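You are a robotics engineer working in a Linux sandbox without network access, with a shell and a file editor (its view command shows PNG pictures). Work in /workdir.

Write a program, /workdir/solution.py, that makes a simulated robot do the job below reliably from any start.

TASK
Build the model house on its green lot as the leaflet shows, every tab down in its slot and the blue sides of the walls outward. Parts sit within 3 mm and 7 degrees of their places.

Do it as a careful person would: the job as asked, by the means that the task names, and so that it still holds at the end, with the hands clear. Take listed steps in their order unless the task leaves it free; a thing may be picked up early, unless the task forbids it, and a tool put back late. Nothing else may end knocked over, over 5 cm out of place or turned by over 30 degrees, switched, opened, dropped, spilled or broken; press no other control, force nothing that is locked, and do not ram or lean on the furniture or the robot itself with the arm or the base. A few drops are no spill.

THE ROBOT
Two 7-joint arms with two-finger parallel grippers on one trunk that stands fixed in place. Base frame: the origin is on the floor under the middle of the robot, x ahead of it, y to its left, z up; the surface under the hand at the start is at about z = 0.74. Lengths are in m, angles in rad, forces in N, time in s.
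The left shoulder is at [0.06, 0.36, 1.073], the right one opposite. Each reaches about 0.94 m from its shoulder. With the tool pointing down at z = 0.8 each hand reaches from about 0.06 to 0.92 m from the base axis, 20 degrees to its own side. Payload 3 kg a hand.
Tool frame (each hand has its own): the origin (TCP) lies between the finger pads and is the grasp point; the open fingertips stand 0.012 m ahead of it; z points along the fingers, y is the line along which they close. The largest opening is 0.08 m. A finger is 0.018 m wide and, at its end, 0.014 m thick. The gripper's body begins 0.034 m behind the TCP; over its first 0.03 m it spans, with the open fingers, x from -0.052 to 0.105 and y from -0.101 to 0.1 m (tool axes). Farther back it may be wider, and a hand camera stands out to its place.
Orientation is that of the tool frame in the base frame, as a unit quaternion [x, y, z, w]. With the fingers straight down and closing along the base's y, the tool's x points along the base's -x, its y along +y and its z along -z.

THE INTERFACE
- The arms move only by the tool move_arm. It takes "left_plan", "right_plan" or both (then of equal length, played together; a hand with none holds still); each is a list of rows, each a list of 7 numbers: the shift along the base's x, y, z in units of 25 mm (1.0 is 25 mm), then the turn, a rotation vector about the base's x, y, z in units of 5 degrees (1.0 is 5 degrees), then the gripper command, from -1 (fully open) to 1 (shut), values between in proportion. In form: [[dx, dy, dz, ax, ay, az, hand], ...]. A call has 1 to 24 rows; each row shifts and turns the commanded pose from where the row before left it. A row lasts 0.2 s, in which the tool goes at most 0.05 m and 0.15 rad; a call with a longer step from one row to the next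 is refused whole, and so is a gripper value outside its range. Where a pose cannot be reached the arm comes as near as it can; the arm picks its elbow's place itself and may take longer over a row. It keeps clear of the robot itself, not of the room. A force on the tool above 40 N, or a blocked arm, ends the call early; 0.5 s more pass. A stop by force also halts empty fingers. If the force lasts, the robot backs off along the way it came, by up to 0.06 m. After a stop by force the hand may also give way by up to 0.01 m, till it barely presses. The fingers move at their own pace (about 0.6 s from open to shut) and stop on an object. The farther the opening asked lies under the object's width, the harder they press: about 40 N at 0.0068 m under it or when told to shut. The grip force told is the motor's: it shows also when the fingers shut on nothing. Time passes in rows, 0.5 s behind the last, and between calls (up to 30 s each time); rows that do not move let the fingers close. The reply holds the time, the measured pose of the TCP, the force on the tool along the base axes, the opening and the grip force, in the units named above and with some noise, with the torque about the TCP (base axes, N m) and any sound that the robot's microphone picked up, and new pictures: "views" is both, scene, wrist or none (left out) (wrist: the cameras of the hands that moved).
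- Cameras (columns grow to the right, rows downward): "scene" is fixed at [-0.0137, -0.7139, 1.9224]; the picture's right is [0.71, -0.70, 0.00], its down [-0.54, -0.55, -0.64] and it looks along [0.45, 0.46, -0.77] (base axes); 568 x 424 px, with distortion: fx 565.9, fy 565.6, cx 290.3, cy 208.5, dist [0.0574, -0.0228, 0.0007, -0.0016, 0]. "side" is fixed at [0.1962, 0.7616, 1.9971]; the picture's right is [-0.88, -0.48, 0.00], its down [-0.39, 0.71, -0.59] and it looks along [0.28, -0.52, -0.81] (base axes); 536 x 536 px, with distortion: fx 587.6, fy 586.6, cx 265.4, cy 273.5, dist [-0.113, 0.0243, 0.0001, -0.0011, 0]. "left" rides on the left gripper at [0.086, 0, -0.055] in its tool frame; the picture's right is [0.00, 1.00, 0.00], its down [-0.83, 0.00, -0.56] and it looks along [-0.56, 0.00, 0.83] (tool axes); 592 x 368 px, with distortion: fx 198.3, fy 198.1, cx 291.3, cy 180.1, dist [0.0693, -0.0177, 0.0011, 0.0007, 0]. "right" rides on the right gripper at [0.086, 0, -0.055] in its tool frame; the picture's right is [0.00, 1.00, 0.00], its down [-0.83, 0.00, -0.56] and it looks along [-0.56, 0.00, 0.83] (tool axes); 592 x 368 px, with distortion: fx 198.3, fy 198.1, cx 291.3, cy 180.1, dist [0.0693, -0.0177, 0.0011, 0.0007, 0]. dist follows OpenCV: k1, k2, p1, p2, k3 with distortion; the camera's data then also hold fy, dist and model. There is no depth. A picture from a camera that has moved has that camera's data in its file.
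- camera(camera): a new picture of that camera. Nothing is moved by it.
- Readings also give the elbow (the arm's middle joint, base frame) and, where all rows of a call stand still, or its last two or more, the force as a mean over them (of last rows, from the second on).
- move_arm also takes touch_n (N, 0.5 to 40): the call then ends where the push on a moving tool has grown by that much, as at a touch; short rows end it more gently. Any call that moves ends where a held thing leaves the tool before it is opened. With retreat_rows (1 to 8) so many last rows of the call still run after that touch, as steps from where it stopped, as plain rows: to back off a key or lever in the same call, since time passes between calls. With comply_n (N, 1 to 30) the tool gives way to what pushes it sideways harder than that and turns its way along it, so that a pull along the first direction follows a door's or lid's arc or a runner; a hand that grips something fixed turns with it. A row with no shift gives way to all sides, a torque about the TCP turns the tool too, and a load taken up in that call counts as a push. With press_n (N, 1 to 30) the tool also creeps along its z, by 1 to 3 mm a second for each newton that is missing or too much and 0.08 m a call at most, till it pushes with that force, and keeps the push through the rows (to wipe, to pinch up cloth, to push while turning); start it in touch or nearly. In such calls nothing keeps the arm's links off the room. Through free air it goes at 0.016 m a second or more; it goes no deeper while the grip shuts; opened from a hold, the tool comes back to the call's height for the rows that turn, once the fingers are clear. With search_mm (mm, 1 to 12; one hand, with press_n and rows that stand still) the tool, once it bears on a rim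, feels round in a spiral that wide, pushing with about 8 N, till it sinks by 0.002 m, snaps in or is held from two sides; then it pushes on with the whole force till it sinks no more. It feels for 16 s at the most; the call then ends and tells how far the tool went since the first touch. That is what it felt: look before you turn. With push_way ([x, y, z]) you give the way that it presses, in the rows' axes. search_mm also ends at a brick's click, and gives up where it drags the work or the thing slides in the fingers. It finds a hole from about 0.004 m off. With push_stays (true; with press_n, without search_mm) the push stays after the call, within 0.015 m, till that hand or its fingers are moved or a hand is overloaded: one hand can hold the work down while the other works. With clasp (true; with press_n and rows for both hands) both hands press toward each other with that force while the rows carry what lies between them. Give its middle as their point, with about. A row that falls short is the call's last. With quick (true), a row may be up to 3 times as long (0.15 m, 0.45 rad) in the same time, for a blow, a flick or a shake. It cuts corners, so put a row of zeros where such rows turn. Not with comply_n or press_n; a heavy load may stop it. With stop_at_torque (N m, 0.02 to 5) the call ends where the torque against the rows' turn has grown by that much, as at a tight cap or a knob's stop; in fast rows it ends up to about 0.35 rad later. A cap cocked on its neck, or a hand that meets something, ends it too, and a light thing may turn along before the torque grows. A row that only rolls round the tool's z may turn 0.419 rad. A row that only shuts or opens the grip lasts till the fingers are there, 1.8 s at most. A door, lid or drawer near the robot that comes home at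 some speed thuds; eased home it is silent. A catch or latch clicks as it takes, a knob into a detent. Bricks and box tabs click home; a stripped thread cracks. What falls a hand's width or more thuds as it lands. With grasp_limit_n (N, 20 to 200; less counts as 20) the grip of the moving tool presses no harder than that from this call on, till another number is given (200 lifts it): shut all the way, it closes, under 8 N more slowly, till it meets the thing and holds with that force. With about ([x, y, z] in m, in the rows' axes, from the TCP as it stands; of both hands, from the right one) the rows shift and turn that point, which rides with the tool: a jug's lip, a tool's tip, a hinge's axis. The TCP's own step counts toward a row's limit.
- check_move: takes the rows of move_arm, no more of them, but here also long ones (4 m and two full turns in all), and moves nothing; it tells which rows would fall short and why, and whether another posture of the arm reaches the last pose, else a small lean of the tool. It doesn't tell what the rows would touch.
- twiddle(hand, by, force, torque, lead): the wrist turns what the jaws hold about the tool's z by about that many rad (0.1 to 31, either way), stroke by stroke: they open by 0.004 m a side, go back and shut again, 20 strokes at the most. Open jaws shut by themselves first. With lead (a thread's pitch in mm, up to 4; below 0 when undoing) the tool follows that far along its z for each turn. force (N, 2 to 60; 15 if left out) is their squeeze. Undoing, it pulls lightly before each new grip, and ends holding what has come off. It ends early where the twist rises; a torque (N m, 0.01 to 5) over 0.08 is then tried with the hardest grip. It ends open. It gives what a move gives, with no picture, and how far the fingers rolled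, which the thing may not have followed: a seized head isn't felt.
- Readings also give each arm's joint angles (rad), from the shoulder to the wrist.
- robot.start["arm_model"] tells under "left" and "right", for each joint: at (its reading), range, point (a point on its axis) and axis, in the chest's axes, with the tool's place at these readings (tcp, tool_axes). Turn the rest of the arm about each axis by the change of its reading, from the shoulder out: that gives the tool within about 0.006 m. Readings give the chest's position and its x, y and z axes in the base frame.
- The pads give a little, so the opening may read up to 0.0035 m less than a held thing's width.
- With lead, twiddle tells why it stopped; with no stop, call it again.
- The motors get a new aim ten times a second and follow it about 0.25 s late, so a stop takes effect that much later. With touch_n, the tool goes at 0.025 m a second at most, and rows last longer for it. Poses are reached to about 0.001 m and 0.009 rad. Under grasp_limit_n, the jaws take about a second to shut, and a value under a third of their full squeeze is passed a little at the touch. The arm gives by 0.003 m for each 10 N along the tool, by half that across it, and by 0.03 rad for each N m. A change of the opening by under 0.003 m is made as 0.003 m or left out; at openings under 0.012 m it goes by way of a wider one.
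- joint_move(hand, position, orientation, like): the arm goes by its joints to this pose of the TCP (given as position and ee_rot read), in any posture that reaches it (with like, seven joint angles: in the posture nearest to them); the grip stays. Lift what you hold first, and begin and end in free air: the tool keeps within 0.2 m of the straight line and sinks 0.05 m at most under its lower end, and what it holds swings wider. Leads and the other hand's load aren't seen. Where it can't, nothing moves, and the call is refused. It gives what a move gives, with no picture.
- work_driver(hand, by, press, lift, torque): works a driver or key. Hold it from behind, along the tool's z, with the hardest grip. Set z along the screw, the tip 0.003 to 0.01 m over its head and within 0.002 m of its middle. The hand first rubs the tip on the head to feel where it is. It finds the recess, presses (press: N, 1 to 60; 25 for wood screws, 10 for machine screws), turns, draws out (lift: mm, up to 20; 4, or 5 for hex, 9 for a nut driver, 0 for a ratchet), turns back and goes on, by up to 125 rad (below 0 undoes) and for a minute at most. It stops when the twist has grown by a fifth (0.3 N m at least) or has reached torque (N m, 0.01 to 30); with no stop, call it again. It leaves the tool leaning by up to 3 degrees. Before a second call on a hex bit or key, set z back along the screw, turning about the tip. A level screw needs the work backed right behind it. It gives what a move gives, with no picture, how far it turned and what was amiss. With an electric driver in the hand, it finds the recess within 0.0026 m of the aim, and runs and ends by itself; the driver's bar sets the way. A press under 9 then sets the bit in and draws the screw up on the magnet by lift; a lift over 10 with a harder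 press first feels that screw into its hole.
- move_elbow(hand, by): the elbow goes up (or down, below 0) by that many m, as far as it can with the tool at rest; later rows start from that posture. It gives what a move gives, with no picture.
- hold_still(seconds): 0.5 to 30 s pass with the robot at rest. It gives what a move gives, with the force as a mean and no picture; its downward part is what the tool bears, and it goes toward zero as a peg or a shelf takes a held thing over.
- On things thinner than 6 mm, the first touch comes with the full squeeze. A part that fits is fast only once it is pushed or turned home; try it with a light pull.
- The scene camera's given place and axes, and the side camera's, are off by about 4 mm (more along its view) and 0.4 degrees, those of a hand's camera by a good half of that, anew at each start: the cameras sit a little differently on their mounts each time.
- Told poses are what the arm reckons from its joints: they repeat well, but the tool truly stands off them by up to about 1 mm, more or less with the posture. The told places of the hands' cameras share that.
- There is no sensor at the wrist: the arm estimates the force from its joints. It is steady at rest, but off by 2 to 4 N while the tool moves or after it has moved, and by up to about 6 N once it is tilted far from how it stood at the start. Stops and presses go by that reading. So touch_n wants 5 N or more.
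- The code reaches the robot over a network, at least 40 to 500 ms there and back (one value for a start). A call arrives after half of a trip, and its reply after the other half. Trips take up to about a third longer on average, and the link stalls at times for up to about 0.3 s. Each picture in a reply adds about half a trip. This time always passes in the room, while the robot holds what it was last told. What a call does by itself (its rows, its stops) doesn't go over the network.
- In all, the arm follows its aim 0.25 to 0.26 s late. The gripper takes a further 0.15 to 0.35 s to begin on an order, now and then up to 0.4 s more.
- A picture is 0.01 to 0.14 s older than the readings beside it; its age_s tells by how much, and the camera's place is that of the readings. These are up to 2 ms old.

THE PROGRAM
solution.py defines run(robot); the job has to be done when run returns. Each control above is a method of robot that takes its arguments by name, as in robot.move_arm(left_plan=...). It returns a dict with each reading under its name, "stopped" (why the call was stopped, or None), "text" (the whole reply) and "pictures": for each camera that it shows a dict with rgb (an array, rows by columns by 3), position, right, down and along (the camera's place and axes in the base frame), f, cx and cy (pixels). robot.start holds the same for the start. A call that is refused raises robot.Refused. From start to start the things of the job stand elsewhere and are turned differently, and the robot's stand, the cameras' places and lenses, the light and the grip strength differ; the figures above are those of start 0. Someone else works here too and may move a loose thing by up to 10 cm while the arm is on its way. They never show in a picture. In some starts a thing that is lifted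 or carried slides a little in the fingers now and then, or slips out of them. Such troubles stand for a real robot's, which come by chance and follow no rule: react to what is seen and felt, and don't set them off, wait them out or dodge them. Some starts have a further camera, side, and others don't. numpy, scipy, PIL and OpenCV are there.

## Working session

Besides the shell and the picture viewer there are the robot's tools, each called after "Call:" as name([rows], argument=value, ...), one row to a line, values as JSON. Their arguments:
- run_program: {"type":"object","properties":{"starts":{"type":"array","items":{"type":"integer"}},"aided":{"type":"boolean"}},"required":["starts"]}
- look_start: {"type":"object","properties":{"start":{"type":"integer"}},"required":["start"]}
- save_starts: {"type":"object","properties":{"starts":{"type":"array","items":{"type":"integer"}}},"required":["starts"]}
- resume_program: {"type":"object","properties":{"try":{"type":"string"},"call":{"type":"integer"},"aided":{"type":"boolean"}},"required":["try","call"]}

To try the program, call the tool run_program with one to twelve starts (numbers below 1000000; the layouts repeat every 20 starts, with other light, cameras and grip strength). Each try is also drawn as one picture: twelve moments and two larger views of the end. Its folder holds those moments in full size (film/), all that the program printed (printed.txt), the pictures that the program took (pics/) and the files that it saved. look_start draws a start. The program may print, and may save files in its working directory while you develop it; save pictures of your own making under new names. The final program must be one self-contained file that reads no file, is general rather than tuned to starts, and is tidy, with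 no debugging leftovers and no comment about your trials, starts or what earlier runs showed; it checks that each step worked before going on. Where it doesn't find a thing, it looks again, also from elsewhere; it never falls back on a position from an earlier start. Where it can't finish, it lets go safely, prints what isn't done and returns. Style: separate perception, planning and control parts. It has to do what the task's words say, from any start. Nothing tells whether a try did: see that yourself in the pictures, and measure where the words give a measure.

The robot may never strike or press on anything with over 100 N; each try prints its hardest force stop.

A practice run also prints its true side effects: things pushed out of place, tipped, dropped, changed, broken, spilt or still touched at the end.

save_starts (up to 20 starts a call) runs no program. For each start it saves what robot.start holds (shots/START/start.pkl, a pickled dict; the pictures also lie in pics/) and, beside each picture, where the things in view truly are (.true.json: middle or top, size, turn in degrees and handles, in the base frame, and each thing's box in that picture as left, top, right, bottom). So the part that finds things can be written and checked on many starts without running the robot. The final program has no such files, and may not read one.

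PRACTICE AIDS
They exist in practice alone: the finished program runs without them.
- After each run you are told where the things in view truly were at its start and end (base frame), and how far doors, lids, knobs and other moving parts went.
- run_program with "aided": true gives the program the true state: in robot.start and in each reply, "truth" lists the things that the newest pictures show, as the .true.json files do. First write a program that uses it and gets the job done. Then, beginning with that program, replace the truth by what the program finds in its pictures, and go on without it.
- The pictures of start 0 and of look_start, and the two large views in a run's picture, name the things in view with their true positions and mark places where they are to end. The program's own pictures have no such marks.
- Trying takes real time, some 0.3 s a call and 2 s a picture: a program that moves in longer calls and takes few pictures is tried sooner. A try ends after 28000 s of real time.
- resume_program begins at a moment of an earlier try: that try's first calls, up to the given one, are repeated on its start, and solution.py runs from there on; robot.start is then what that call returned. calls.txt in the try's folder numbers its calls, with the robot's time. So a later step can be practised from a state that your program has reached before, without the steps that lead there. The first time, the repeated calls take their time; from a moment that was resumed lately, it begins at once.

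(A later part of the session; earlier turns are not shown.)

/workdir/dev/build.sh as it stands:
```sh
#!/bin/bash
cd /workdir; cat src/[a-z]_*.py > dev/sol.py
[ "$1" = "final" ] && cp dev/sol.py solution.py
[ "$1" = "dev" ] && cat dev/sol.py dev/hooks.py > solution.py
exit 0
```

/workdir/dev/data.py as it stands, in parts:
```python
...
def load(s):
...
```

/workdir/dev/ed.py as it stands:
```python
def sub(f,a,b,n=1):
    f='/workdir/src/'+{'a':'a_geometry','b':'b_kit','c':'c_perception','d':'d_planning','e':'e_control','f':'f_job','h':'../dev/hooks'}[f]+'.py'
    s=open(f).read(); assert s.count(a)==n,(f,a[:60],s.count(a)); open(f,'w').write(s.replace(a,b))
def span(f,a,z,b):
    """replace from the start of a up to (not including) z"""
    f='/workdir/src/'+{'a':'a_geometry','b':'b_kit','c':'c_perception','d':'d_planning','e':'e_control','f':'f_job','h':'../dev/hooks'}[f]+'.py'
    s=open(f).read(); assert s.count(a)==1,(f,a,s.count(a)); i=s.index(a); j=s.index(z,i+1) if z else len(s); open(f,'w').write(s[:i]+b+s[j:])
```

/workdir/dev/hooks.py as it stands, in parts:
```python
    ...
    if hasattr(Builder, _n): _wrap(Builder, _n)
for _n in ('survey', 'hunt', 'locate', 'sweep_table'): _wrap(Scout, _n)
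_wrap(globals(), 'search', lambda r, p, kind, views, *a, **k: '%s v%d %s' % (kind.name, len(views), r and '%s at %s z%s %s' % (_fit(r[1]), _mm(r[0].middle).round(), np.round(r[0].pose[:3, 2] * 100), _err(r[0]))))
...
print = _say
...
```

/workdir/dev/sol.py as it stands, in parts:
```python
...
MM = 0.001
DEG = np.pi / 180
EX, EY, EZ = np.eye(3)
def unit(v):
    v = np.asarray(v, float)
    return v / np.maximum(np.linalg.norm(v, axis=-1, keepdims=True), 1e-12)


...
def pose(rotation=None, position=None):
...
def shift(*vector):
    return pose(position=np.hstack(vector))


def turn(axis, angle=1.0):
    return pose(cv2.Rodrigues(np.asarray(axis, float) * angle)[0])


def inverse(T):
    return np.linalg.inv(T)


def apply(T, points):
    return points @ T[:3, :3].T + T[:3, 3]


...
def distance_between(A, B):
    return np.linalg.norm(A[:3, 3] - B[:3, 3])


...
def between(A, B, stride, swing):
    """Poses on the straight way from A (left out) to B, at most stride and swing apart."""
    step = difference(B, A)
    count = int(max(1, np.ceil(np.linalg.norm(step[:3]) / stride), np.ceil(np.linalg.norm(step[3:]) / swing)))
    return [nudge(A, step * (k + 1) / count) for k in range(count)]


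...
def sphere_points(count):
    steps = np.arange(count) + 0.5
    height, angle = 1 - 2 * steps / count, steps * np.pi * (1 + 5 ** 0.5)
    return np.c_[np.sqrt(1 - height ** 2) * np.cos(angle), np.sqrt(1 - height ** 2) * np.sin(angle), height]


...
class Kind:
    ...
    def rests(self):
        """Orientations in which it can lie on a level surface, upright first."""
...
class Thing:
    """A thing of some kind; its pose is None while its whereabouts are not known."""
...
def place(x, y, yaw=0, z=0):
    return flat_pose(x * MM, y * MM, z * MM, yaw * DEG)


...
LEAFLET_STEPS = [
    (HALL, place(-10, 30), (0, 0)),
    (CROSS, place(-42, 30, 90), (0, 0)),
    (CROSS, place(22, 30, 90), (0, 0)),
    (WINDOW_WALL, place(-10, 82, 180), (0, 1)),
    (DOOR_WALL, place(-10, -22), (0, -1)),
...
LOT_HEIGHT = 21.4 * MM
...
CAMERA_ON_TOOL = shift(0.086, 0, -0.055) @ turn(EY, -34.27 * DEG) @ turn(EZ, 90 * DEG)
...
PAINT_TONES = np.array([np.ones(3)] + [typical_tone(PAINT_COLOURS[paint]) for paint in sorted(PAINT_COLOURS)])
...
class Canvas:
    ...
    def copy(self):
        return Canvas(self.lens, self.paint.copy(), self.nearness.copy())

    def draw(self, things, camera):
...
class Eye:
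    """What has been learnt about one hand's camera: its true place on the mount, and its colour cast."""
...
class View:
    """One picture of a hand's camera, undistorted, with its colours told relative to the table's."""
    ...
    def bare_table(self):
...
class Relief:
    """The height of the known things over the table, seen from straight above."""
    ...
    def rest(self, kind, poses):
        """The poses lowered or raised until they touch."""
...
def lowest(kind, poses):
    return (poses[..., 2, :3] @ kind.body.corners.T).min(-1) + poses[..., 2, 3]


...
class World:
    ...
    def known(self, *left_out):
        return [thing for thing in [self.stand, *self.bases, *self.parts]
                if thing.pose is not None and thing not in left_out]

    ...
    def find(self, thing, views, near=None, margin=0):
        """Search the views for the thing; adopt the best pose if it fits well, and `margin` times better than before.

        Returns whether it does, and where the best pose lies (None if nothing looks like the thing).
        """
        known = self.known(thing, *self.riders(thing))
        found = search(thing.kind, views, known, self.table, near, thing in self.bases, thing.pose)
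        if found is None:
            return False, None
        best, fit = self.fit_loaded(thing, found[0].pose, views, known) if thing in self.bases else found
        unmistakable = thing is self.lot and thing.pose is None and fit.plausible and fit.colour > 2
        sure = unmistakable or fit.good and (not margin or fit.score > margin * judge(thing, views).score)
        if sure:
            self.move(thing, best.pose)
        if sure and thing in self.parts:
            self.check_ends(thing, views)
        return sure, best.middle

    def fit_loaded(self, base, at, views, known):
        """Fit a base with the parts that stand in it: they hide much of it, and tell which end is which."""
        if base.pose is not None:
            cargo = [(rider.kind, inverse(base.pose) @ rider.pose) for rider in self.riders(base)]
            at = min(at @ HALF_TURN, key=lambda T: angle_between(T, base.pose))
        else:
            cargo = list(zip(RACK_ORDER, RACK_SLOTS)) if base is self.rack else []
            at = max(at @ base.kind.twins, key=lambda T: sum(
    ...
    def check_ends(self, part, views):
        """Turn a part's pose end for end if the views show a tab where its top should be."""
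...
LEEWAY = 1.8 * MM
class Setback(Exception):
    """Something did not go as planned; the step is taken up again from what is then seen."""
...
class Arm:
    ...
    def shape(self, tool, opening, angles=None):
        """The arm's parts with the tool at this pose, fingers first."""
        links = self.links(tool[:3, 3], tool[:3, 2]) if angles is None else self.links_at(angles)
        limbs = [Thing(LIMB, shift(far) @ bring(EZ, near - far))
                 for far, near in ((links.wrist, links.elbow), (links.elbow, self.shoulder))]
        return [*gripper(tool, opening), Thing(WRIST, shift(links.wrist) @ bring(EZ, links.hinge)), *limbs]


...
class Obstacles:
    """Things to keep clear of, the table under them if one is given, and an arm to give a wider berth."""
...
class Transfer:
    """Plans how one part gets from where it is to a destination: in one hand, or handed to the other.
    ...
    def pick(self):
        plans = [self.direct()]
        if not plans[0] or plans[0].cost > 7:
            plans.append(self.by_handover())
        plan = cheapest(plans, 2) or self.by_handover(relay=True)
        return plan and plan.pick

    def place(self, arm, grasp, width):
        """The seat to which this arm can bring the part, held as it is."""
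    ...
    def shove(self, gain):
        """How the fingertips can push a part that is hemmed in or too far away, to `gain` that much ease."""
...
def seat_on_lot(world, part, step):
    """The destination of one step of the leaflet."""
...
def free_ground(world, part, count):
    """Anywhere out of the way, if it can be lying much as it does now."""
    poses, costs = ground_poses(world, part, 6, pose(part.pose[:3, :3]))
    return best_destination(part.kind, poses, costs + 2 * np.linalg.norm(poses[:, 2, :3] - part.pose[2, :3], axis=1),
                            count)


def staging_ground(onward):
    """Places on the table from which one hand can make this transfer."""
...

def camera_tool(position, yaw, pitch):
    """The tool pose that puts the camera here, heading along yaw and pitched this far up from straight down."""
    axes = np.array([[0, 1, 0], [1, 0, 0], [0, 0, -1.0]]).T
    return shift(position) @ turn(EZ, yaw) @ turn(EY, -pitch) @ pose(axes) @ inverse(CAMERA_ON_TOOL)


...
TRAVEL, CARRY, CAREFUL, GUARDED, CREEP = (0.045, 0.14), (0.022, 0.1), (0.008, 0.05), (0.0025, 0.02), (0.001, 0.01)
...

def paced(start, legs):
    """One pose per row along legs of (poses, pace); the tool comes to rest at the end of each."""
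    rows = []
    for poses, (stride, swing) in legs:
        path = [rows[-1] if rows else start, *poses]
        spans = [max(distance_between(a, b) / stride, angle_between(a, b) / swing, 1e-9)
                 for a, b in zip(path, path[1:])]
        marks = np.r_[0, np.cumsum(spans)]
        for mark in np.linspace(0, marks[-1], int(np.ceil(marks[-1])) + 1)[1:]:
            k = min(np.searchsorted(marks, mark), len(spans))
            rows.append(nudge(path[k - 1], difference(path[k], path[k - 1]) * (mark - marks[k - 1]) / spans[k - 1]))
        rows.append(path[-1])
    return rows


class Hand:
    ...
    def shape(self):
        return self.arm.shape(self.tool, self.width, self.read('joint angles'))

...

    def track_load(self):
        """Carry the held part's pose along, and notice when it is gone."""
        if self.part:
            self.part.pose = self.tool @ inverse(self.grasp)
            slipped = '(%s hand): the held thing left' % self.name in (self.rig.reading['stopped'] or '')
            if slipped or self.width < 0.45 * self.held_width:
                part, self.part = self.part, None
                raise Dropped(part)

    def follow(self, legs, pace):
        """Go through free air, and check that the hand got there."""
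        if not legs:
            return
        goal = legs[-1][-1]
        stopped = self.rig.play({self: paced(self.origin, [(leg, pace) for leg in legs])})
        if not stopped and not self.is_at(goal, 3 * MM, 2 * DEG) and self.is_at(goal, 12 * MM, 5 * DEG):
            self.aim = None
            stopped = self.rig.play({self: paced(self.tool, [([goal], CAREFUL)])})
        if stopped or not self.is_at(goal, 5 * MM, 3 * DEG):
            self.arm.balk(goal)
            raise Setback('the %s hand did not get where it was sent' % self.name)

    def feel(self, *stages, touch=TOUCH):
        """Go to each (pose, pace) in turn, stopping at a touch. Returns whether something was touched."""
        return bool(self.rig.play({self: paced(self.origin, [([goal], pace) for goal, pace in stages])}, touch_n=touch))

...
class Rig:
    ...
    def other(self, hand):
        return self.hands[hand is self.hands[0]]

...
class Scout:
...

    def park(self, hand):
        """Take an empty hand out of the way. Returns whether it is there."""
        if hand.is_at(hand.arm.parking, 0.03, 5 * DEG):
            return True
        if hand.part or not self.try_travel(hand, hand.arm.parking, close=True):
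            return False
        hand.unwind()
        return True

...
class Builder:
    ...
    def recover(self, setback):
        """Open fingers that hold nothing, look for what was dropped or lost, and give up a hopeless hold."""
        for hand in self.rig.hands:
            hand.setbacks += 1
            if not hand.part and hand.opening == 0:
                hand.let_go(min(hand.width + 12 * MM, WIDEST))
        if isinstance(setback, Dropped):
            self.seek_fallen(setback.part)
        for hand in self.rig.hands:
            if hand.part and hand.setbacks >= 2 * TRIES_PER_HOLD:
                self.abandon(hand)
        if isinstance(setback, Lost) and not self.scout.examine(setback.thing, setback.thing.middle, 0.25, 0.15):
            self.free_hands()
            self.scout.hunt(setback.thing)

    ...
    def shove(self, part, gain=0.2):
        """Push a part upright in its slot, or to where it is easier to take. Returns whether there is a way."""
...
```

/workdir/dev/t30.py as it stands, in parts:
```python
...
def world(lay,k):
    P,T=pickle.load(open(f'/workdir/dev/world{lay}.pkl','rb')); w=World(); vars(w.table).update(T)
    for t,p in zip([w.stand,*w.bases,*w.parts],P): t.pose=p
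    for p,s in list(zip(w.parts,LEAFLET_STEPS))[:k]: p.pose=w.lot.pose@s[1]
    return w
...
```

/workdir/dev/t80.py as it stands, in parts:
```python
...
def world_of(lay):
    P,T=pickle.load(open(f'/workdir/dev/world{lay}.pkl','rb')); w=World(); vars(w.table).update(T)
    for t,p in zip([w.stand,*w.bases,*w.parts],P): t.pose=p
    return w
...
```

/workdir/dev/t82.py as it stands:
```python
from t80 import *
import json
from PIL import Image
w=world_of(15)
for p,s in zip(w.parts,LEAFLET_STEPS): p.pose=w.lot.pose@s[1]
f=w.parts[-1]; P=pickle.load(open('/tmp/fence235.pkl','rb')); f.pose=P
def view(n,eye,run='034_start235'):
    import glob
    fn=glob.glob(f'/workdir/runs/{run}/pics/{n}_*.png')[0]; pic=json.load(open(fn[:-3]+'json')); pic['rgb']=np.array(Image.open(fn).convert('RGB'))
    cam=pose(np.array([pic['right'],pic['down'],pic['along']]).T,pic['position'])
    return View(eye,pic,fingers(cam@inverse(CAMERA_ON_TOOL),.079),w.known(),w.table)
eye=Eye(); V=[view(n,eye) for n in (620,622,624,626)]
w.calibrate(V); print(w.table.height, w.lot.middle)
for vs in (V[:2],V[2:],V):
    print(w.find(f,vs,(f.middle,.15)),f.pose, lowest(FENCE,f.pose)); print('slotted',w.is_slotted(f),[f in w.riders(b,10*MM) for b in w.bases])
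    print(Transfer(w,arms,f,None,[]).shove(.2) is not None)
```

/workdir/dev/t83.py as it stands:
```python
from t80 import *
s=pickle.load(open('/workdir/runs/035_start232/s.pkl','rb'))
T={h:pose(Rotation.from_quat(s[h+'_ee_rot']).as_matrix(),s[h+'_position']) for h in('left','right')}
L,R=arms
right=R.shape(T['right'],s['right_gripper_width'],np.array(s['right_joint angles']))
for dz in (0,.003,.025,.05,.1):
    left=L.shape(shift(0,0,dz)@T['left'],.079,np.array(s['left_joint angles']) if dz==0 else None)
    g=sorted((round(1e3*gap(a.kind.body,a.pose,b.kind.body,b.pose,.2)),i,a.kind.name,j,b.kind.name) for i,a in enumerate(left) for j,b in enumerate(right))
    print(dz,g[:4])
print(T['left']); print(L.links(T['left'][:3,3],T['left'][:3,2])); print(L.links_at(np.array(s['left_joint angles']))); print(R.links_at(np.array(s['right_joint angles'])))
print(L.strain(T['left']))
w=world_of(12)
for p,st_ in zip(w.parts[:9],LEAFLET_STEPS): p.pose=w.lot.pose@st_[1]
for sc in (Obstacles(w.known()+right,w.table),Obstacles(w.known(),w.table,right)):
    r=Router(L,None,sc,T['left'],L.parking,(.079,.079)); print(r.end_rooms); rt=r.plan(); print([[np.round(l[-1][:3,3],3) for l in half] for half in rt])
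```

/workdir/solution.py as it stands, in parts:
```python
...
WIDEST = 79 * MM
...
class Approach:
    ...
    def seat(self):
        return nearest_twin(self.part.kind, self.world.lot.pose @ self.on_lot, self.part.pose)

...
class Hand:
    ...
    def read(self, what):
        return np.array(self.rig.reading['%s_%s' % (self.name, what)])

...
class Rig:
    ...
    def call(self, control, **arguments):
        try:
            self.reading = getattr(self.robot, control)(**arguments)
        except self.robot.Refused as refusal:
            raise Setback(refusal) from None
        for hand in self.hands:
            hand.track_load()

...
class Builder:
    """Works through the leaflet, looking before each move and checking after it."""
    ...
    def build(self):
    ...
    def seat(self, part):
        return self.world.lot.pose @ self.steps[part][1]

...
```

```bash
cd /workdir/dev; cat > /tmp/p.py <<'EOF'
from ed import *
sub('c', """        if sure and thing in self.parts:
            self.check_ends(thing, views)
        return sure, best.middle
""", """        if sure and thing in self.parts:
            self.check_ends(thing, views)
            self.settle(thing)
        return sure, best.middle

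    def settle(self, part):
        \"\"\"A part that is seen just above the table, or a little way into it, lies on it.\"\"\"
        rise = lowest(part.kind, part.pose) - self.table.height
        if rise < 2.5 * MM:
            part.pose = shift(0, 0, -rise) @ part.pose
""")
sub('d', """def camera_tool(position, yaw, pitch):
""", """def ways_out(arm, start, movers, scene):
    \"\"\"Tool poses a short, clear step away; first those with much room, toward the arm's parking place.\"\"\"
    def room(step):
        return scene.room([Thing(mover.kind, shift(step) @ mover.pose) for mover in movers], 0.05, -1)

    least = min(room(np.zeros(3)), 6 * MM) - 1 * MM
    steps = [step for step in 0.06 * sphere_points(40) if all(room(step * k / 6) >= least for k in range(1, 7))]
    steps.sort(key=lambda step: distance_between(shift(step) @ start, arm.parking) - 2 * room(step))
    return [shift(step) @ start for step in steps]


def camera_tool(position, yaw, pitch):
""")
sub('e', """def paced(start, legs):
""", """class Balked(Setback):
    def __init__(self, hand):
        super().__init__('the %s hand did not get where it was sent' % hand.name)
        self.hand = hand


def paced(start, legs):
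""")
sub('e', """            raise Setback('the %s hand did not get where it was sent' % self.name)
""", """            raise Balked(self)
""")
sub('e', """    def track_load(self):
""", """    def can_reach(self, goal):
        \"\"\"Whether the robot itself would let the tool go straight to a pose.\"\"\"
        rows = self.rows([self.tool, *between(self.tool, goal, 0.02, 0.1)])
        return 'fall short' not in self.rig.robot.check_move(**{self.name + '_plan': rows})['text']

    def track_load(self):
""")
sub('f', """    def park(self, hand):
""", """    def sidestep(self, hand):
        \"\"\"Take a hand a short way off, to where it has more room. Returns whether there is such a way.\"\"\"
        scene = Obstacles(self.world.known(hand.part), self.world.table, self.rig.other(hand).shape)
        movers = hand.shape + ([hand.part] if hand.part else [])
        goal = next(filter(hand.can_reach, ways_out(hand.arm, hand.tool, movers, scene)), None)
        if goal is not None:
            hand.feel((goal, CAREFUL))
        return goal is not None

    def park(self, hand):
""")
sub('f', """        if isinstance(setback, Dropped):
""", """        if isinstance(setback, Balked) and not self.scout.sidestep(setback.hand):
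            self.scout.sidestep(self.rig.other(setback.hand))
        if isinstance(setback, Dropped):
""")
sub('f', '''"""Open fingers that hold nothing, look for what was dropped or lost, and give up a hopeless hold."""''',
 '''"""Open empty fingers, free a balked hand, look for what was dropped or lost, and give up a hopeless hold."""''')
sub('h', "for _n in ('survey', 'hunt',", "for _n in ('sidestep', 'survey', 'hunt',")
EOF
PYTHONPATH=. python /tmp/p.py; ./build.sh none; awk 'length>120 {print FILENAME": "FNR}' ../src/*; python t82.py; cat >> t83.py <<'EOF'
t0=time.time(); W=ways_out(L,T['left'],L.shape(T['left'],.079,np.array(s['left_joint angles'])),Obstacles(w.known(),w.table,right)); print(len(W),time.time()-t0,[(g-T['left'])[:3,3] for g in W[:6]])
EOF
python t83.py | tail -1
```

```text
0.741528665569571 [ 0.588 -0.036  0.752]
(True, array([0.625, 0.103, 0.741])) [[ 0.987  0.004 -0.162  0.627]
 [-0.162  0.01  -0.987  0.111]
 [-0.003  1.     0.01   0.744]
 [ 0.     0.     0.     1.   ]] 0.741528665569571
slotted False [False, False, False]
True
(True, array([0.624, 0.104, 0.742])) [[ 0.985 -0.012 -0.169  0.626]
 [-0.169  0.006 -0.986  0.112]
 [ 0.012  1.     0.004  0.745]
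 [ 0.     0.     0.     1.   ]] 0.741528665569571
slotted False [False, False, False]
True
(True, array([0.625, 0.104, 0.742])) [[ 0.986 -0.01  -0.166  0.626]
 [-0.166  0.008 -0.986  0.112]
 [ 0.011  1.     0.006  0.745]
 [ 0.     0.     0.     1.   ]] 0.741528665569571
slotted False [False, False, False]
True
21 0.08254647254943848 [array([-0.049,  0.033, -0.008]), array([-0.024,  0.055,  0.008]), array([-0.035,  0.037,  0.032]), array([-0.03 ,  0.041, -0.032]), array([-0.007,  0.037,  0.046]), array([-0.004,  0.058, -0.016])]
```

```bash
cd /workdir/dev; cat > preload.py <<'EOF'
"""preload.py LAYOUT PLACED 'code': a practice solution.py that starts from a layout's known world with that many parts placed"""
import sys,os,pickle,base64,zlib
os.system('./build.sh dev')
first={k:v for k,v in pickle.load(open('/workdir/shots/0/start.pkl','rb')).items() if k not in('pictures','truth','text')}
P,T=pickle.load(open(f'world{sys.argv[1]}.pkl','rb'))
open('/workdir/solution.py','a').write('''
import base64 as _b64, zlib as _z
_FIRST, _P, _T = _pickle.loads(_z.decompress(_b64.b64decode(%r)))
_init = Builder.__init__
def _resumed(b, robot):
    now = robot.start; robot.start = dict(_FIRST, **{k: now[k] for k in ('chest position', 'chest axes')}); _init(b, robot); robot.start = now
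    b.rig.call('hold_still', seconds=0.5)
    for h in b.rig.hands: h.opening = min(h.width, WIDEST)
def _build(b):
    W, S, N = b.world, b.scout, %d
    vars(W.table).update(_T)
    for t, p in zip([W.stand, *W.bases, *W.parts], _P): t.pose = p
    for p in W.parts[:N]: p.pose = b.seat(p)
    b.placed = W.parts[:N]
    %s
Builder.__init__, Builder.build = _resumed, _build
'''%(base64.b64encode(zlib.compress(pickle.dumps((first,P,T)))).decode(),int(sys.argv[2]),sys.argv[3]))
EOF
python preload.py 12 9 "b.persist(S.park, b.rig.hands[0])"
```

```text
(no output)
```

Call:
resume_program(try="034_start232", call=320)

```text
start 232: the program ran to its end; ended at 685 s after 8 calls; force stops 0; side effects: none; picture: runs/036_start232/film.png
truly, at the start (base frame, m): model lot middle [0.713, 0.002, 0.751], turned -87.0 degrees; notched hall wall middle [0.683, 0.241, 0.778], turned 29.0 degrees; cross wall middle [0.667, 0.271, 0.778], turned 29.0 degrees; cross wall middle [0.651, 0.3, 0.778], turned 29.0 degrees; window wall middle [0.634, 0.33, 0.779], turned 29.0 degrees; door wall middle [0.618, 0.36, 0.779], turned 29.0 degrees; gable wall middle [0.602, 0.39, 0.793], turned 29.0 degrees; gable wall middle [0.586, 0.42, 0.793], turned 29.0 degrees; picket fence middle [0.569, 0.45, 0.764], turned 29.0 degrees; model chimney middle [0.64, -0.227, 0.804], turned -91.0 degrees; model porch middle [0.543, -0.487, 0.766], turned -6.0 degrees; model cypress middle [0.527, -0.081, 0.753], turned 65.0 degrees; model cypress middle [0.666, -0.545, 0.753], turned -17.0 degrees; model cherry tree middle [0.465, -0.274, 0.774], turned 132.0 degrees; model yard sign middle [0.563, -0.554, 0.768], turned -51.0 degrees; model roof middle [0.884, -0.354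, 0.764], turned -104.0 degrees
truly, at the end (base frame, m): model lot middle [0.713, 0.002, 0.751], turned -87.0 degrees; notched hall wall middle [0.743, 0.013, 0.783], turned 93.0 degrees; cross wall middle [0.741, 0.045, 0.783], turned 3.0 degrees; cross wall middle [0.745, -0.019, 0.783], turned -177.0 degrees; window wall middle [0.795, 0.016, 0.785], turned 93.0 degrees; door wall middle [0.691, 0.01, 0.785], turned -87.0 degrees; gable wall middle [0.738, 0.1, 0.798], turned -177.0 degrees; gable wall middle [0.748, -0.074, 0.798], turned 3.0 degrees; picket fence middle [0.569, 0.45, 0.764], turned 29.0 degrees; model chimney middle [0.748, -0.087, 0.809], turned -87.0 degrees; model porch middle [0.673, 0.045, 0.78], turned -87.0 degrees; model cypress middle [0.527, -0.081, 0.753], turned 65.0 degrees; model cypress middle [0.666, -0.545, 0.753], turned -17.0 degrees; model cherry tree middle [0.465, -0.274, 0.774], turned 132.0 degrees; model yard sign middle [0.563, -0.554, 0.768], turned -51.0 degrees; model roof middle [0.884, -0.354, 0.764], turned -104.0 degrees
setback: the left hand did not get where it was sent
not done: roof, cherry tree, cypress, cypress, sign, fence
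calls 8 sim 685 cpu 1
```

```bash
cd /workdir; cat runs/036_start232/log.txt | cut -c1-200; cd dev; cat > t84.py <<'EOF'
"""t84.py seed n: drop a part near the lot at its step, with estimate noise; is there a way on?"""
from t80 import *
rng=np.random.default_rng(int(sys.argv[1]))
def fall(w,p,spot):
    k=p.kind
    for _ in range(50):
        T=turn(EZ,rng.uniform(0,7))@k.rests[rng.integers(1,len(k.rests))]; T[:3,3]=spot+rng.normal(size=3)*.01-apply(T,k.body.middle)
        T=Relief(w.known(p),w.table).rest(k,T[None])[0]; low=lowest(k,T)-w.table.height
        if low<1e-3 or abs(low-LOT_HEIGHT)<1e-3 and (np.abs(apply(inverse(w.lot.pose)@T,k.body.middle))[:2]<(.14,.1)).all(): return T
for i in range(int(sys.argv[2])):
    lay=rng.integers(20); w=world_of(lay); n=rng.choice([3,4,5,6,7,8,9,10,11,12,13,14,14,13,12]); p=w.parts[n]
    for q,s in zip(w.parts[:n],LEAFLET_STEPS): q.pose=w.lot.pose@s[1]
    home=p.middle; seat=(w.lot.pose@LEAFLET_STEPS[n][1])[:3,3]; T=None
    while T is None: T=fall(w,p,seat+(home-seat)*rng.uniform()**2+rng.normal(size=3)*.05)
    p.pose=T; t0=time.time(); out=[]
    for step in range(5):
        dest=seat_on_lot(w,p,LEAFLET_STEPS[n]); how=None
        def take(sq):
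            t=Transfer(w,arms,p,dest,[],sq)
            if t.pick(): return 'pick'
            g=staging_ground(t)
            return g and Transfer(w,arms,p,g,[],sq).pick() and 'staged'
        how=take(0) or take(LEEWAY)
        if how: out.append(how); break
        plan=Transfer(w,arms,p,None,[]).shove(.2)
        if plan: out.append('shove'); p.pose=plan.outcome; continue
        g=free_ground(w,p,60)
        if Transfer(w,arms,p,g,[],LEEWAY).pick(): out.append('aside'); break
        if take(2*LEEWAY): out.append('tight'); break
        plan=Transfer(w,arms,p,None,[]).shove(-np.inf)
        if plan: out.append('blind'); p.pose=plan.outcome; continue
        out.append('STUCK'); break
    else: out.append('LOOP')
    print(lay,n,p.kind.name,np.round(apply(inverse(w.lot.pose)@T,p.kind.body.middle)*1e3),T[2,:3].round(1),out,round(time.time()-t0),flush=True)
    if out[-1] in('STUCK','LOOP'): pickle.dump((lay,n,T),open(f'/tmp/stuck_{sys.argv[1]}_{i}.pkl','wb'))
EOF
(timeout 1100 python t84.py 1 400 > /tmp/mc1.txt 2>&1 &) ; python resurvey.py 14 1 "((0.589,-0.037,0.74,-17*DEG),(0.691,0.305,0.74,0.0))"; grep -n "^def flat_pose" -A3 ../src/*.py; python - <<'EOF'
from t80 import *
w=world_of(15); print(w.lot.pose, w.rack.pose)
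EOF
```

```text
   2   671    1 SAY setback: the left hand did not get where it was sent
   2   671    1 recover Balked('the left hand did not get where it was sent')
   2   671    1  sidestep left
   4   675    1   feel left - left [-0.6  1.1  0.4] [ 0.1 -0.1  0.1] F[-1.5 -0.4  1.4] w79.2
   6   680    1 raise_elbow left 0.07->0.04
   6   680    1 withdraw
   8   685    1  raise_elbow right 0.09->0.06
   8   685    1 SAY not done: roof, cherry tree, cypress, cypress, sign, fence
../src/a_geometry.py:92:def flat_pose(x, y, z, yaw):
../src/a_geometry.py-93-    return shift(x, y, z) @ turn(EZ, yaw)
../src/a_geometry.py-94-
../src/a_geometry.py-95-
[[ 0.959  0.284 -0.     0.589]
 [-0.284  0.959  0.    -0.037]
 [ 0.    -0.     1.     0.761]
 [ 0.     0.     0.     1.   ]] [[ 1.    -0.002 -0.     0.691]
 [ 0.002  1.     0.     0.305]
 [ 0.    -0.     1.     0.756]
 [ 0.     0.     0.     1.   ]]
```

```bash
cd /workdir/dev; python preload.py 15 14 "f = W.parts[14]; f.pose = None; views = S.sweep_table(28, 0); W.calibrate(views); W.calibrate(views + [v for h in b.rig.hands for v in S.look_round(W.lot, 0.22, [h])]); [setattr(p, 'pose', b.seat(p)) for p in W.parts[:N]]; b.persist(b.install, f); b.placed.append(f)"
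```

```text
(no output)
```

Call:
resume_program(try="034_start235", call=576)

```text
start 235: the program ran to its end; ended at 1455 s after 104 calls; force stops 0; side effects: none; picture: runs/037_start235/film.png
truly, at the start (base frame, m): model lot middle [0.589, -0.037, 0.751], turned -17.0 degrees; notched hall wall middle [0.692, 0.187, 0.778], turned 0.0 degrees; cross wall middle [0.692, 0.221, 0.778], turned 0.0 degrees; cross wall middle [0.692, 0.255, 0.778], turned 0.0 degrees; window wall middle [0.692, 0.289, 0.779], turned 0.0 degrees; door wall middle [0.692, 0.323, 0.779], turned 0.0 degrees; gable wall middle [0.692, 0.357, 0.793], turned 0.0 degrees; gable wall middle [0.692, 0.391, 0.793], turned 0.0 degrees; picket fence middle [0.692, 0.425, 0.764], turned 0.0 degrees; model chimney middle [0.572, -0.288, 0.804], turned -88.0 degrees; model porch middle [0.506, -0.549, 0.76], turned 166.0 degrees; model cypress middle [0.514, -0.586, 0.753], turned -158.0 degrees; model cypress middle [0.532, -0.479, 0.753], turned -172.0 degrees; model cherry tree middle [0.381, -0.306, 0.774], turned -162.0 degrees; model yard sign middle [0.645, -0.575, 0.745], turned 100.0 degrees; model roof middle [0.81, -0.448, 0.764], turned 157.0 degrees
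truly, at the end (base frame, m): model lot middle [0.589, -0.037, 0.751], turned -17.0 degrees; notched hall wall middle [0.588, -0.005, 0.783], turned -17.0 degrees; cross wall middle [0.557, 0.004, 0.783], turned -107.0 degrees; cross wall middle [0.619, -0.015, 0.783], turned -107.0 degrees; window wall middle [0.603, 0.045, 0.785], turned 163.0 degrees; door wall middle [0.573, -0.055, 0.785], turned -16.0 degrees; gable wall middle [0.504, 0.019, 0.799], turned -106.0 degrees; gable wall middle [0.672, -0.03, 0.798], turned 73.0 degrees; picket fence middle [0.592, -0.132, 0.769], turned 163.0 degrees; model chimney middle [0.685, -0.034, 0.809], turned -16.0 degrees; model porch middle [0.535, -0.061, 0.78], turned -17.0 degrees; model cypress middle [0.473, 0.02, 0.801], turned 93.0 degrees; model cypress middle [0.486, 0.066, 0.801], turned -141.0 degrees; model cherry tree middle [0.687, -0.129, 0.787], turned -146.0 degrees; model yard sign middle [0.462, -0.074, 0.781], turned -17.0 degrees; model roof middle [0.589, -0.006, 0.836], turned -16.0 degrees
setback: there was no room to take the fence
the house is built
calls 104 sim 1455 cpu 32
```

```bash
cd /workdir; grep -v "search\|fit_with_lot\|raise_elbow" runs/037_start235/log.txt | cut -c1-130 | head -50; wc -l /tmp/mc1.txt; grep -o "\['.*\]" /tmp/mc1.txt | sort | uniq -c | sort -rn; grep "STUCK\|LOOP\|blind\|tight" /tmp/mc1.txt; tail -3 /tmp/mc1.txt
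```

```text
   1  1239    1 sweep_table
  15  1253    2 calibrate [-1.  -1.   0.8] [-0.   0.2 -0.1] | [0.6 0.7 0.7] [-0.2 -0.1 -0.2] table 740.2 
  31  1289    4 calibrate [-1.6 -1.1  1.2] [-0.   0.1 -0. ] | [-0.2  0.8 -0.5] [-0.2 -0.1 -0.3] table 740.8 
  31  1289    4 install fence
  31  1289    4  locate fence
  31  1289    4   hunt fence
  31  1289    4    sweep_table
  34  1296    4     unwind right 0.07->0.07 [-0.1 -0.7 -0.3  2.6 -0.2  1.2 -0.2]
  52  1323   12  take fence
  52  1323   13   pick NONE
  52  1323   15   pick NONE
  52  1323   15  dislodge fence
  52  1323   15   take fence 0.002
  52  1323   15    pick NONE
  52  1323   18    pick NONE
  52  1323   18   shove fence
  52  1323   21    shove left [ 98.3 -29.2  -0. ] tips 746
  56  1342   21    confirm True c2.1 e0.76 n5943 ok [ 1.2 -0.7 -0.3] [ 0.3  0.8 -0.2] 
  57  1347   21    feel left - left [ 0.9 -0.8  0.1] [ 0.1  0.2 -0.2] F[ 1.7 -1.2  1.9] w0.0
  59  1357   21    feel left - left [0.8 0.6 0.6] [ 0.1  0.2 -0.2] F[ 1.7 -1.1  1.1] w0.0
  60  1359   21 SAY setback: there was no room to take the fence
  60  1359   21 recover Setback('there was no room to take the fence')
  60  1359   21 install fence
  60  1359   21  locate fence
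  66  1369   22  take fence
  66  1369   22   pick NONE
  66  1369   25   pick NONE
  66  1369   25  dislodge fence
  66  1369   25   take fence 0.002
  66  1369   26    pick left tilt9 g[15.4 10.7  8. ] o41
  66  1369   26    pick_up fence
  70  1380   26     confirm True c2.1 e0.72 n6582 ok [-0.6 -0.6 -0.1] [-0.1 -0.2 -0.4] 
  71  1384   26     feel left - left [ 0.6 -0.2 -0.5] [-0.1  0.  -0.1] F[ 1.3 -1.7  2. ] w41.0
  72  1386   26     feel left - left [-0.1  0.2  0.1] [-0.1  0.  -0.1] F[ 0.1 -2.1  2.9] w41.1
  73  1387   26      feel left TOUCH left [0.1 0.1 6.9] [-0.2  0.  -0.1] F[-0.3 -1.9  2.7] w41.0
  74  1388   26      feel left - left [ 0.  -0.2 -0.5] [0. 0. 0.] F[-0.3 -1.4  3. ] w41.0
  74  1388   26     skim 0.1
  75  1390   26     take w30.6 F[ 0.7 -2.7  2.6]
  76  1392   26     feel left - left [0.1 0.  0. ] [0. 0. 0.] F[ 1.1 -0.5  1.1] w30.6
  76  1392   26  place NONE
  76  1392   27  hand_over left
  76  1392   28   plan route fence 0.8s NEW len 0.65 risk 0.053 peak 0.23 hmean 119 hmax 152 OLD False
  82  1404   28   fit_in_hand c2.0 e0.73 n11838 ok in tool [-0.4  0.   2.8] [ 0.  -0.5  0.2] 
  83  1408   28   feel right - left [ 0.3 -0.8  0.8] [ 0.1 -0.1 -0.1] F[-0.1  1.4  0.2] w21.1
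  84  1410   28   feel right - left [ 0.3 -0.   0.1] [ 0.1 -0.1  0.1] F[ 1.2 -0.1  0.5] w21.1
  85  1411   28   take w4.2 F[0.5 0.4 0.7]
  88  1420   29  place right tilt12 k5 c4.0
  88  1420   29  insert right
  88  1420   29   plan route fence 0.6s NEW len 0.57 risk 0.005 peak 0.02 hmean 86 hmax 107 OLD False
  92  1433   30   post_observer d(tool) [ 22. 254. 123.]
224 /tmp/mc1.txt
    209 ['pick']
      8 ['shove', 'pick']
      5 ['STUCK']
      1 ['tight']
      1 ['blind', 'STUCK']
16 13 sign [-183.  -70.   -3.] [ 1.   0.  -0.1] ['blind', 'STUCK'] 77
7 11 cypress [-139.   86.   13.] [ 1.   0.2 -0. ] ['tight'] 61
3 8 chimney [-185.   44.  -12.] [-1.  0.  0.] ['STUCK'] 37
18 13 sign [  3. 143. -16.] [ 0.   1.  -0.1] ['STUCK'] 31
2 11 cypress [-206.   32.   -9.] [ 1.   0.2 -0. ] ['STUCK'] 44
9 11 cypress [-131.   30.   13.] [ 1.   0.2 -0. ] ['STUCK'] 87
13 13 sign [-136.   49.   25.] [-0.1  0.  -1. ] ['STUCK'] 38
8 14 fence [-17. -64.  50.] [-1.  0.  0.] ['pick'] 2
13 13 sign [-136.   49.   25.] [-0.1  0.  -1. ] ['STUCK'] 38
15 9 roof [ 358. -294.    3.] [-0. -0. -1.] ['pick'] 1
```

```bash
cd /workdir/dev; ls /tmp/stuck_*; cat > t85.py <<'EOF'
from t80 import *
import glob
ims=[]
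for f in sorted(glob.glob('/tmp/stuck_*.pkl')):
    lay,n,T=pickle.load(open(f,'rb')); w=world_of(lay); p=w.parts[n]
    for q,s in zip(w.parts[:n],LEAFLET_STEPS): q.pose=w.lot.pose@s[1]
    p.pose=T; print(f,lay,p.kind.name,p.middle,'lot',w.lot.middle,'stand',w.stand.middle)
    cam=camera_tool(p.middle+(-.2,-.05,.33),.25,30*DEG)@CAMERA_ON_TOOL
    v=View.__new__(View); v.told=cam; v.eye=Eye(); v.slack=np.eye(4); v.table=w.table; v.focal,v.centre,v.size=380.,np.array([200.,150]),np.array([400,300])
    c=v.bare_table().draw(w.known(),cam)
    gy,gx=np.gradient(c.nearness); X,Y=np.meshgrid(np.arange(400)-200,np.arange(300)-150); N=unit(np.dstack([gx*380,gy*380,c.nearness-gx*X-gy*Y]))@cam[:3,:3].T
    tones=PAINT_TONES.copy(); tones[0]=(.5,.45,.4); rgb=np.clip(tones[c.paint]*150*(.72-N@(.1,.15,.28))[...,None]-8,0,255).astype(np.uint8)[...,::-1].copy()
    q=apply(inverse(cam),p.middle); cv2.circle(rgb,(int(200+380*q[0]/q[2]),int(150+380*q[1]/q[2])),45,(0,255,255),1); ims.append(rgb)
while len(ims)%3: ims.append(ims[0]*0)
cv2.imwrite('/workdir/v/a.png',np.vstack([np.hstack(ims[i:i+3]) for i in range(0,len(ims),3)]))
EOF
python t85.py
```

```text
/tmp/stuck_1_130.pkl
/tmp/stuck_1_152.pkl
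/tmp/stuck_1_174.pkl
/tmp/stuck_1_201.pkl
/tmp/stuck_1_222.pkl
/tmp/stuck_1_54.pkl
/tmp/stuck_1_130.pkl 3 chimney [ 0.7   -0.08   0.748] lot [0.558 0.047 0.75 ] stand [1.048 0.077 0.871]
/tmp/stuck_1_152.pkl 18 sign [ 0.79  -0.004  0.746] lot [ 0.647 -0.003  0.751] stand [1.065 0.023 0.872]
/tmp/stuck_1_174.pkl 2 cypress [0.861 0.017 0.753] lot [0.675 0.111 0.751] stand [1.05  0.134 0.872]
/tmp/stuck_1_201.pkl 9 cypress [ 0.785 -0.051  0.775] lot [ 0.656 -0.013  0.751] stand [1.098 0.012 0.873]
/tmp/stuck_1_222.pkl 13 sign [0.703 0.004 0.789] lot [0.569 0.057 0.753] stand [ 1.031 -0.034  0.873]
/tmp/stuck_1_54.pkl 16 sign [0.894 0.135 0.759] lot [0.713 0.061 0.751] stand [1.074 0.    0.872]
```

View /workdir/v/a.png

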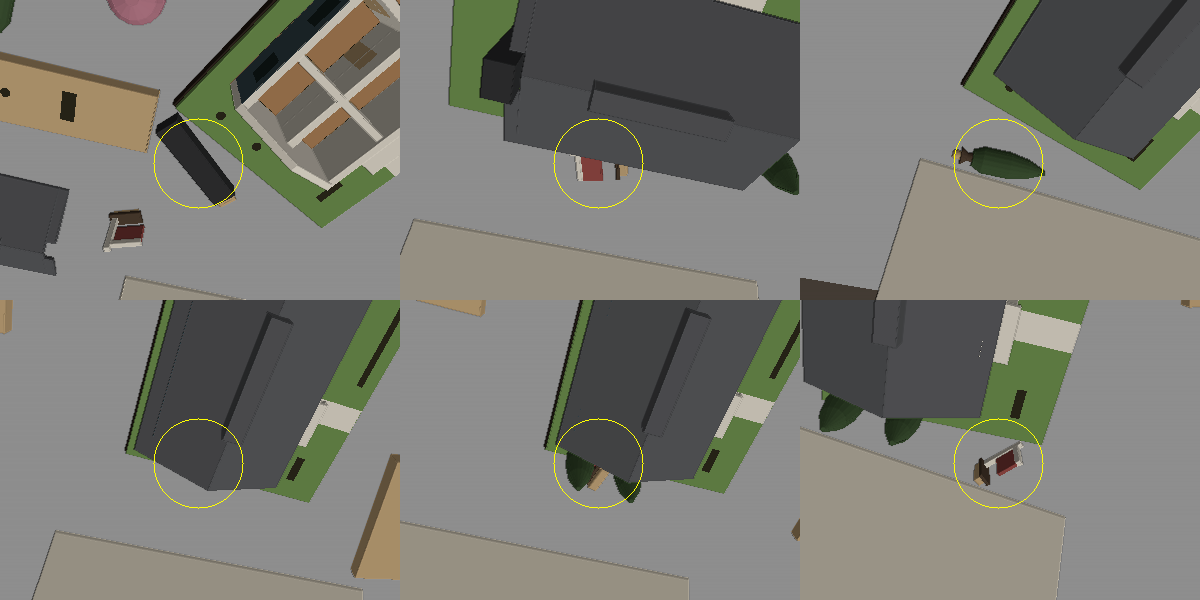

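```bash
cd /workdir; pkill -f t84.py; dev/build.sh final; md5sum solution.py; cp solution.py /tmp/solution_038.py; rm -rf /tmp/src_038; cp -r src /tmp/src_038; python -c "import ast;ast.parse(open('solution.py').read())"
```

```text
9091ef4ae5cfe0eba383b52732623924  solution.py
```

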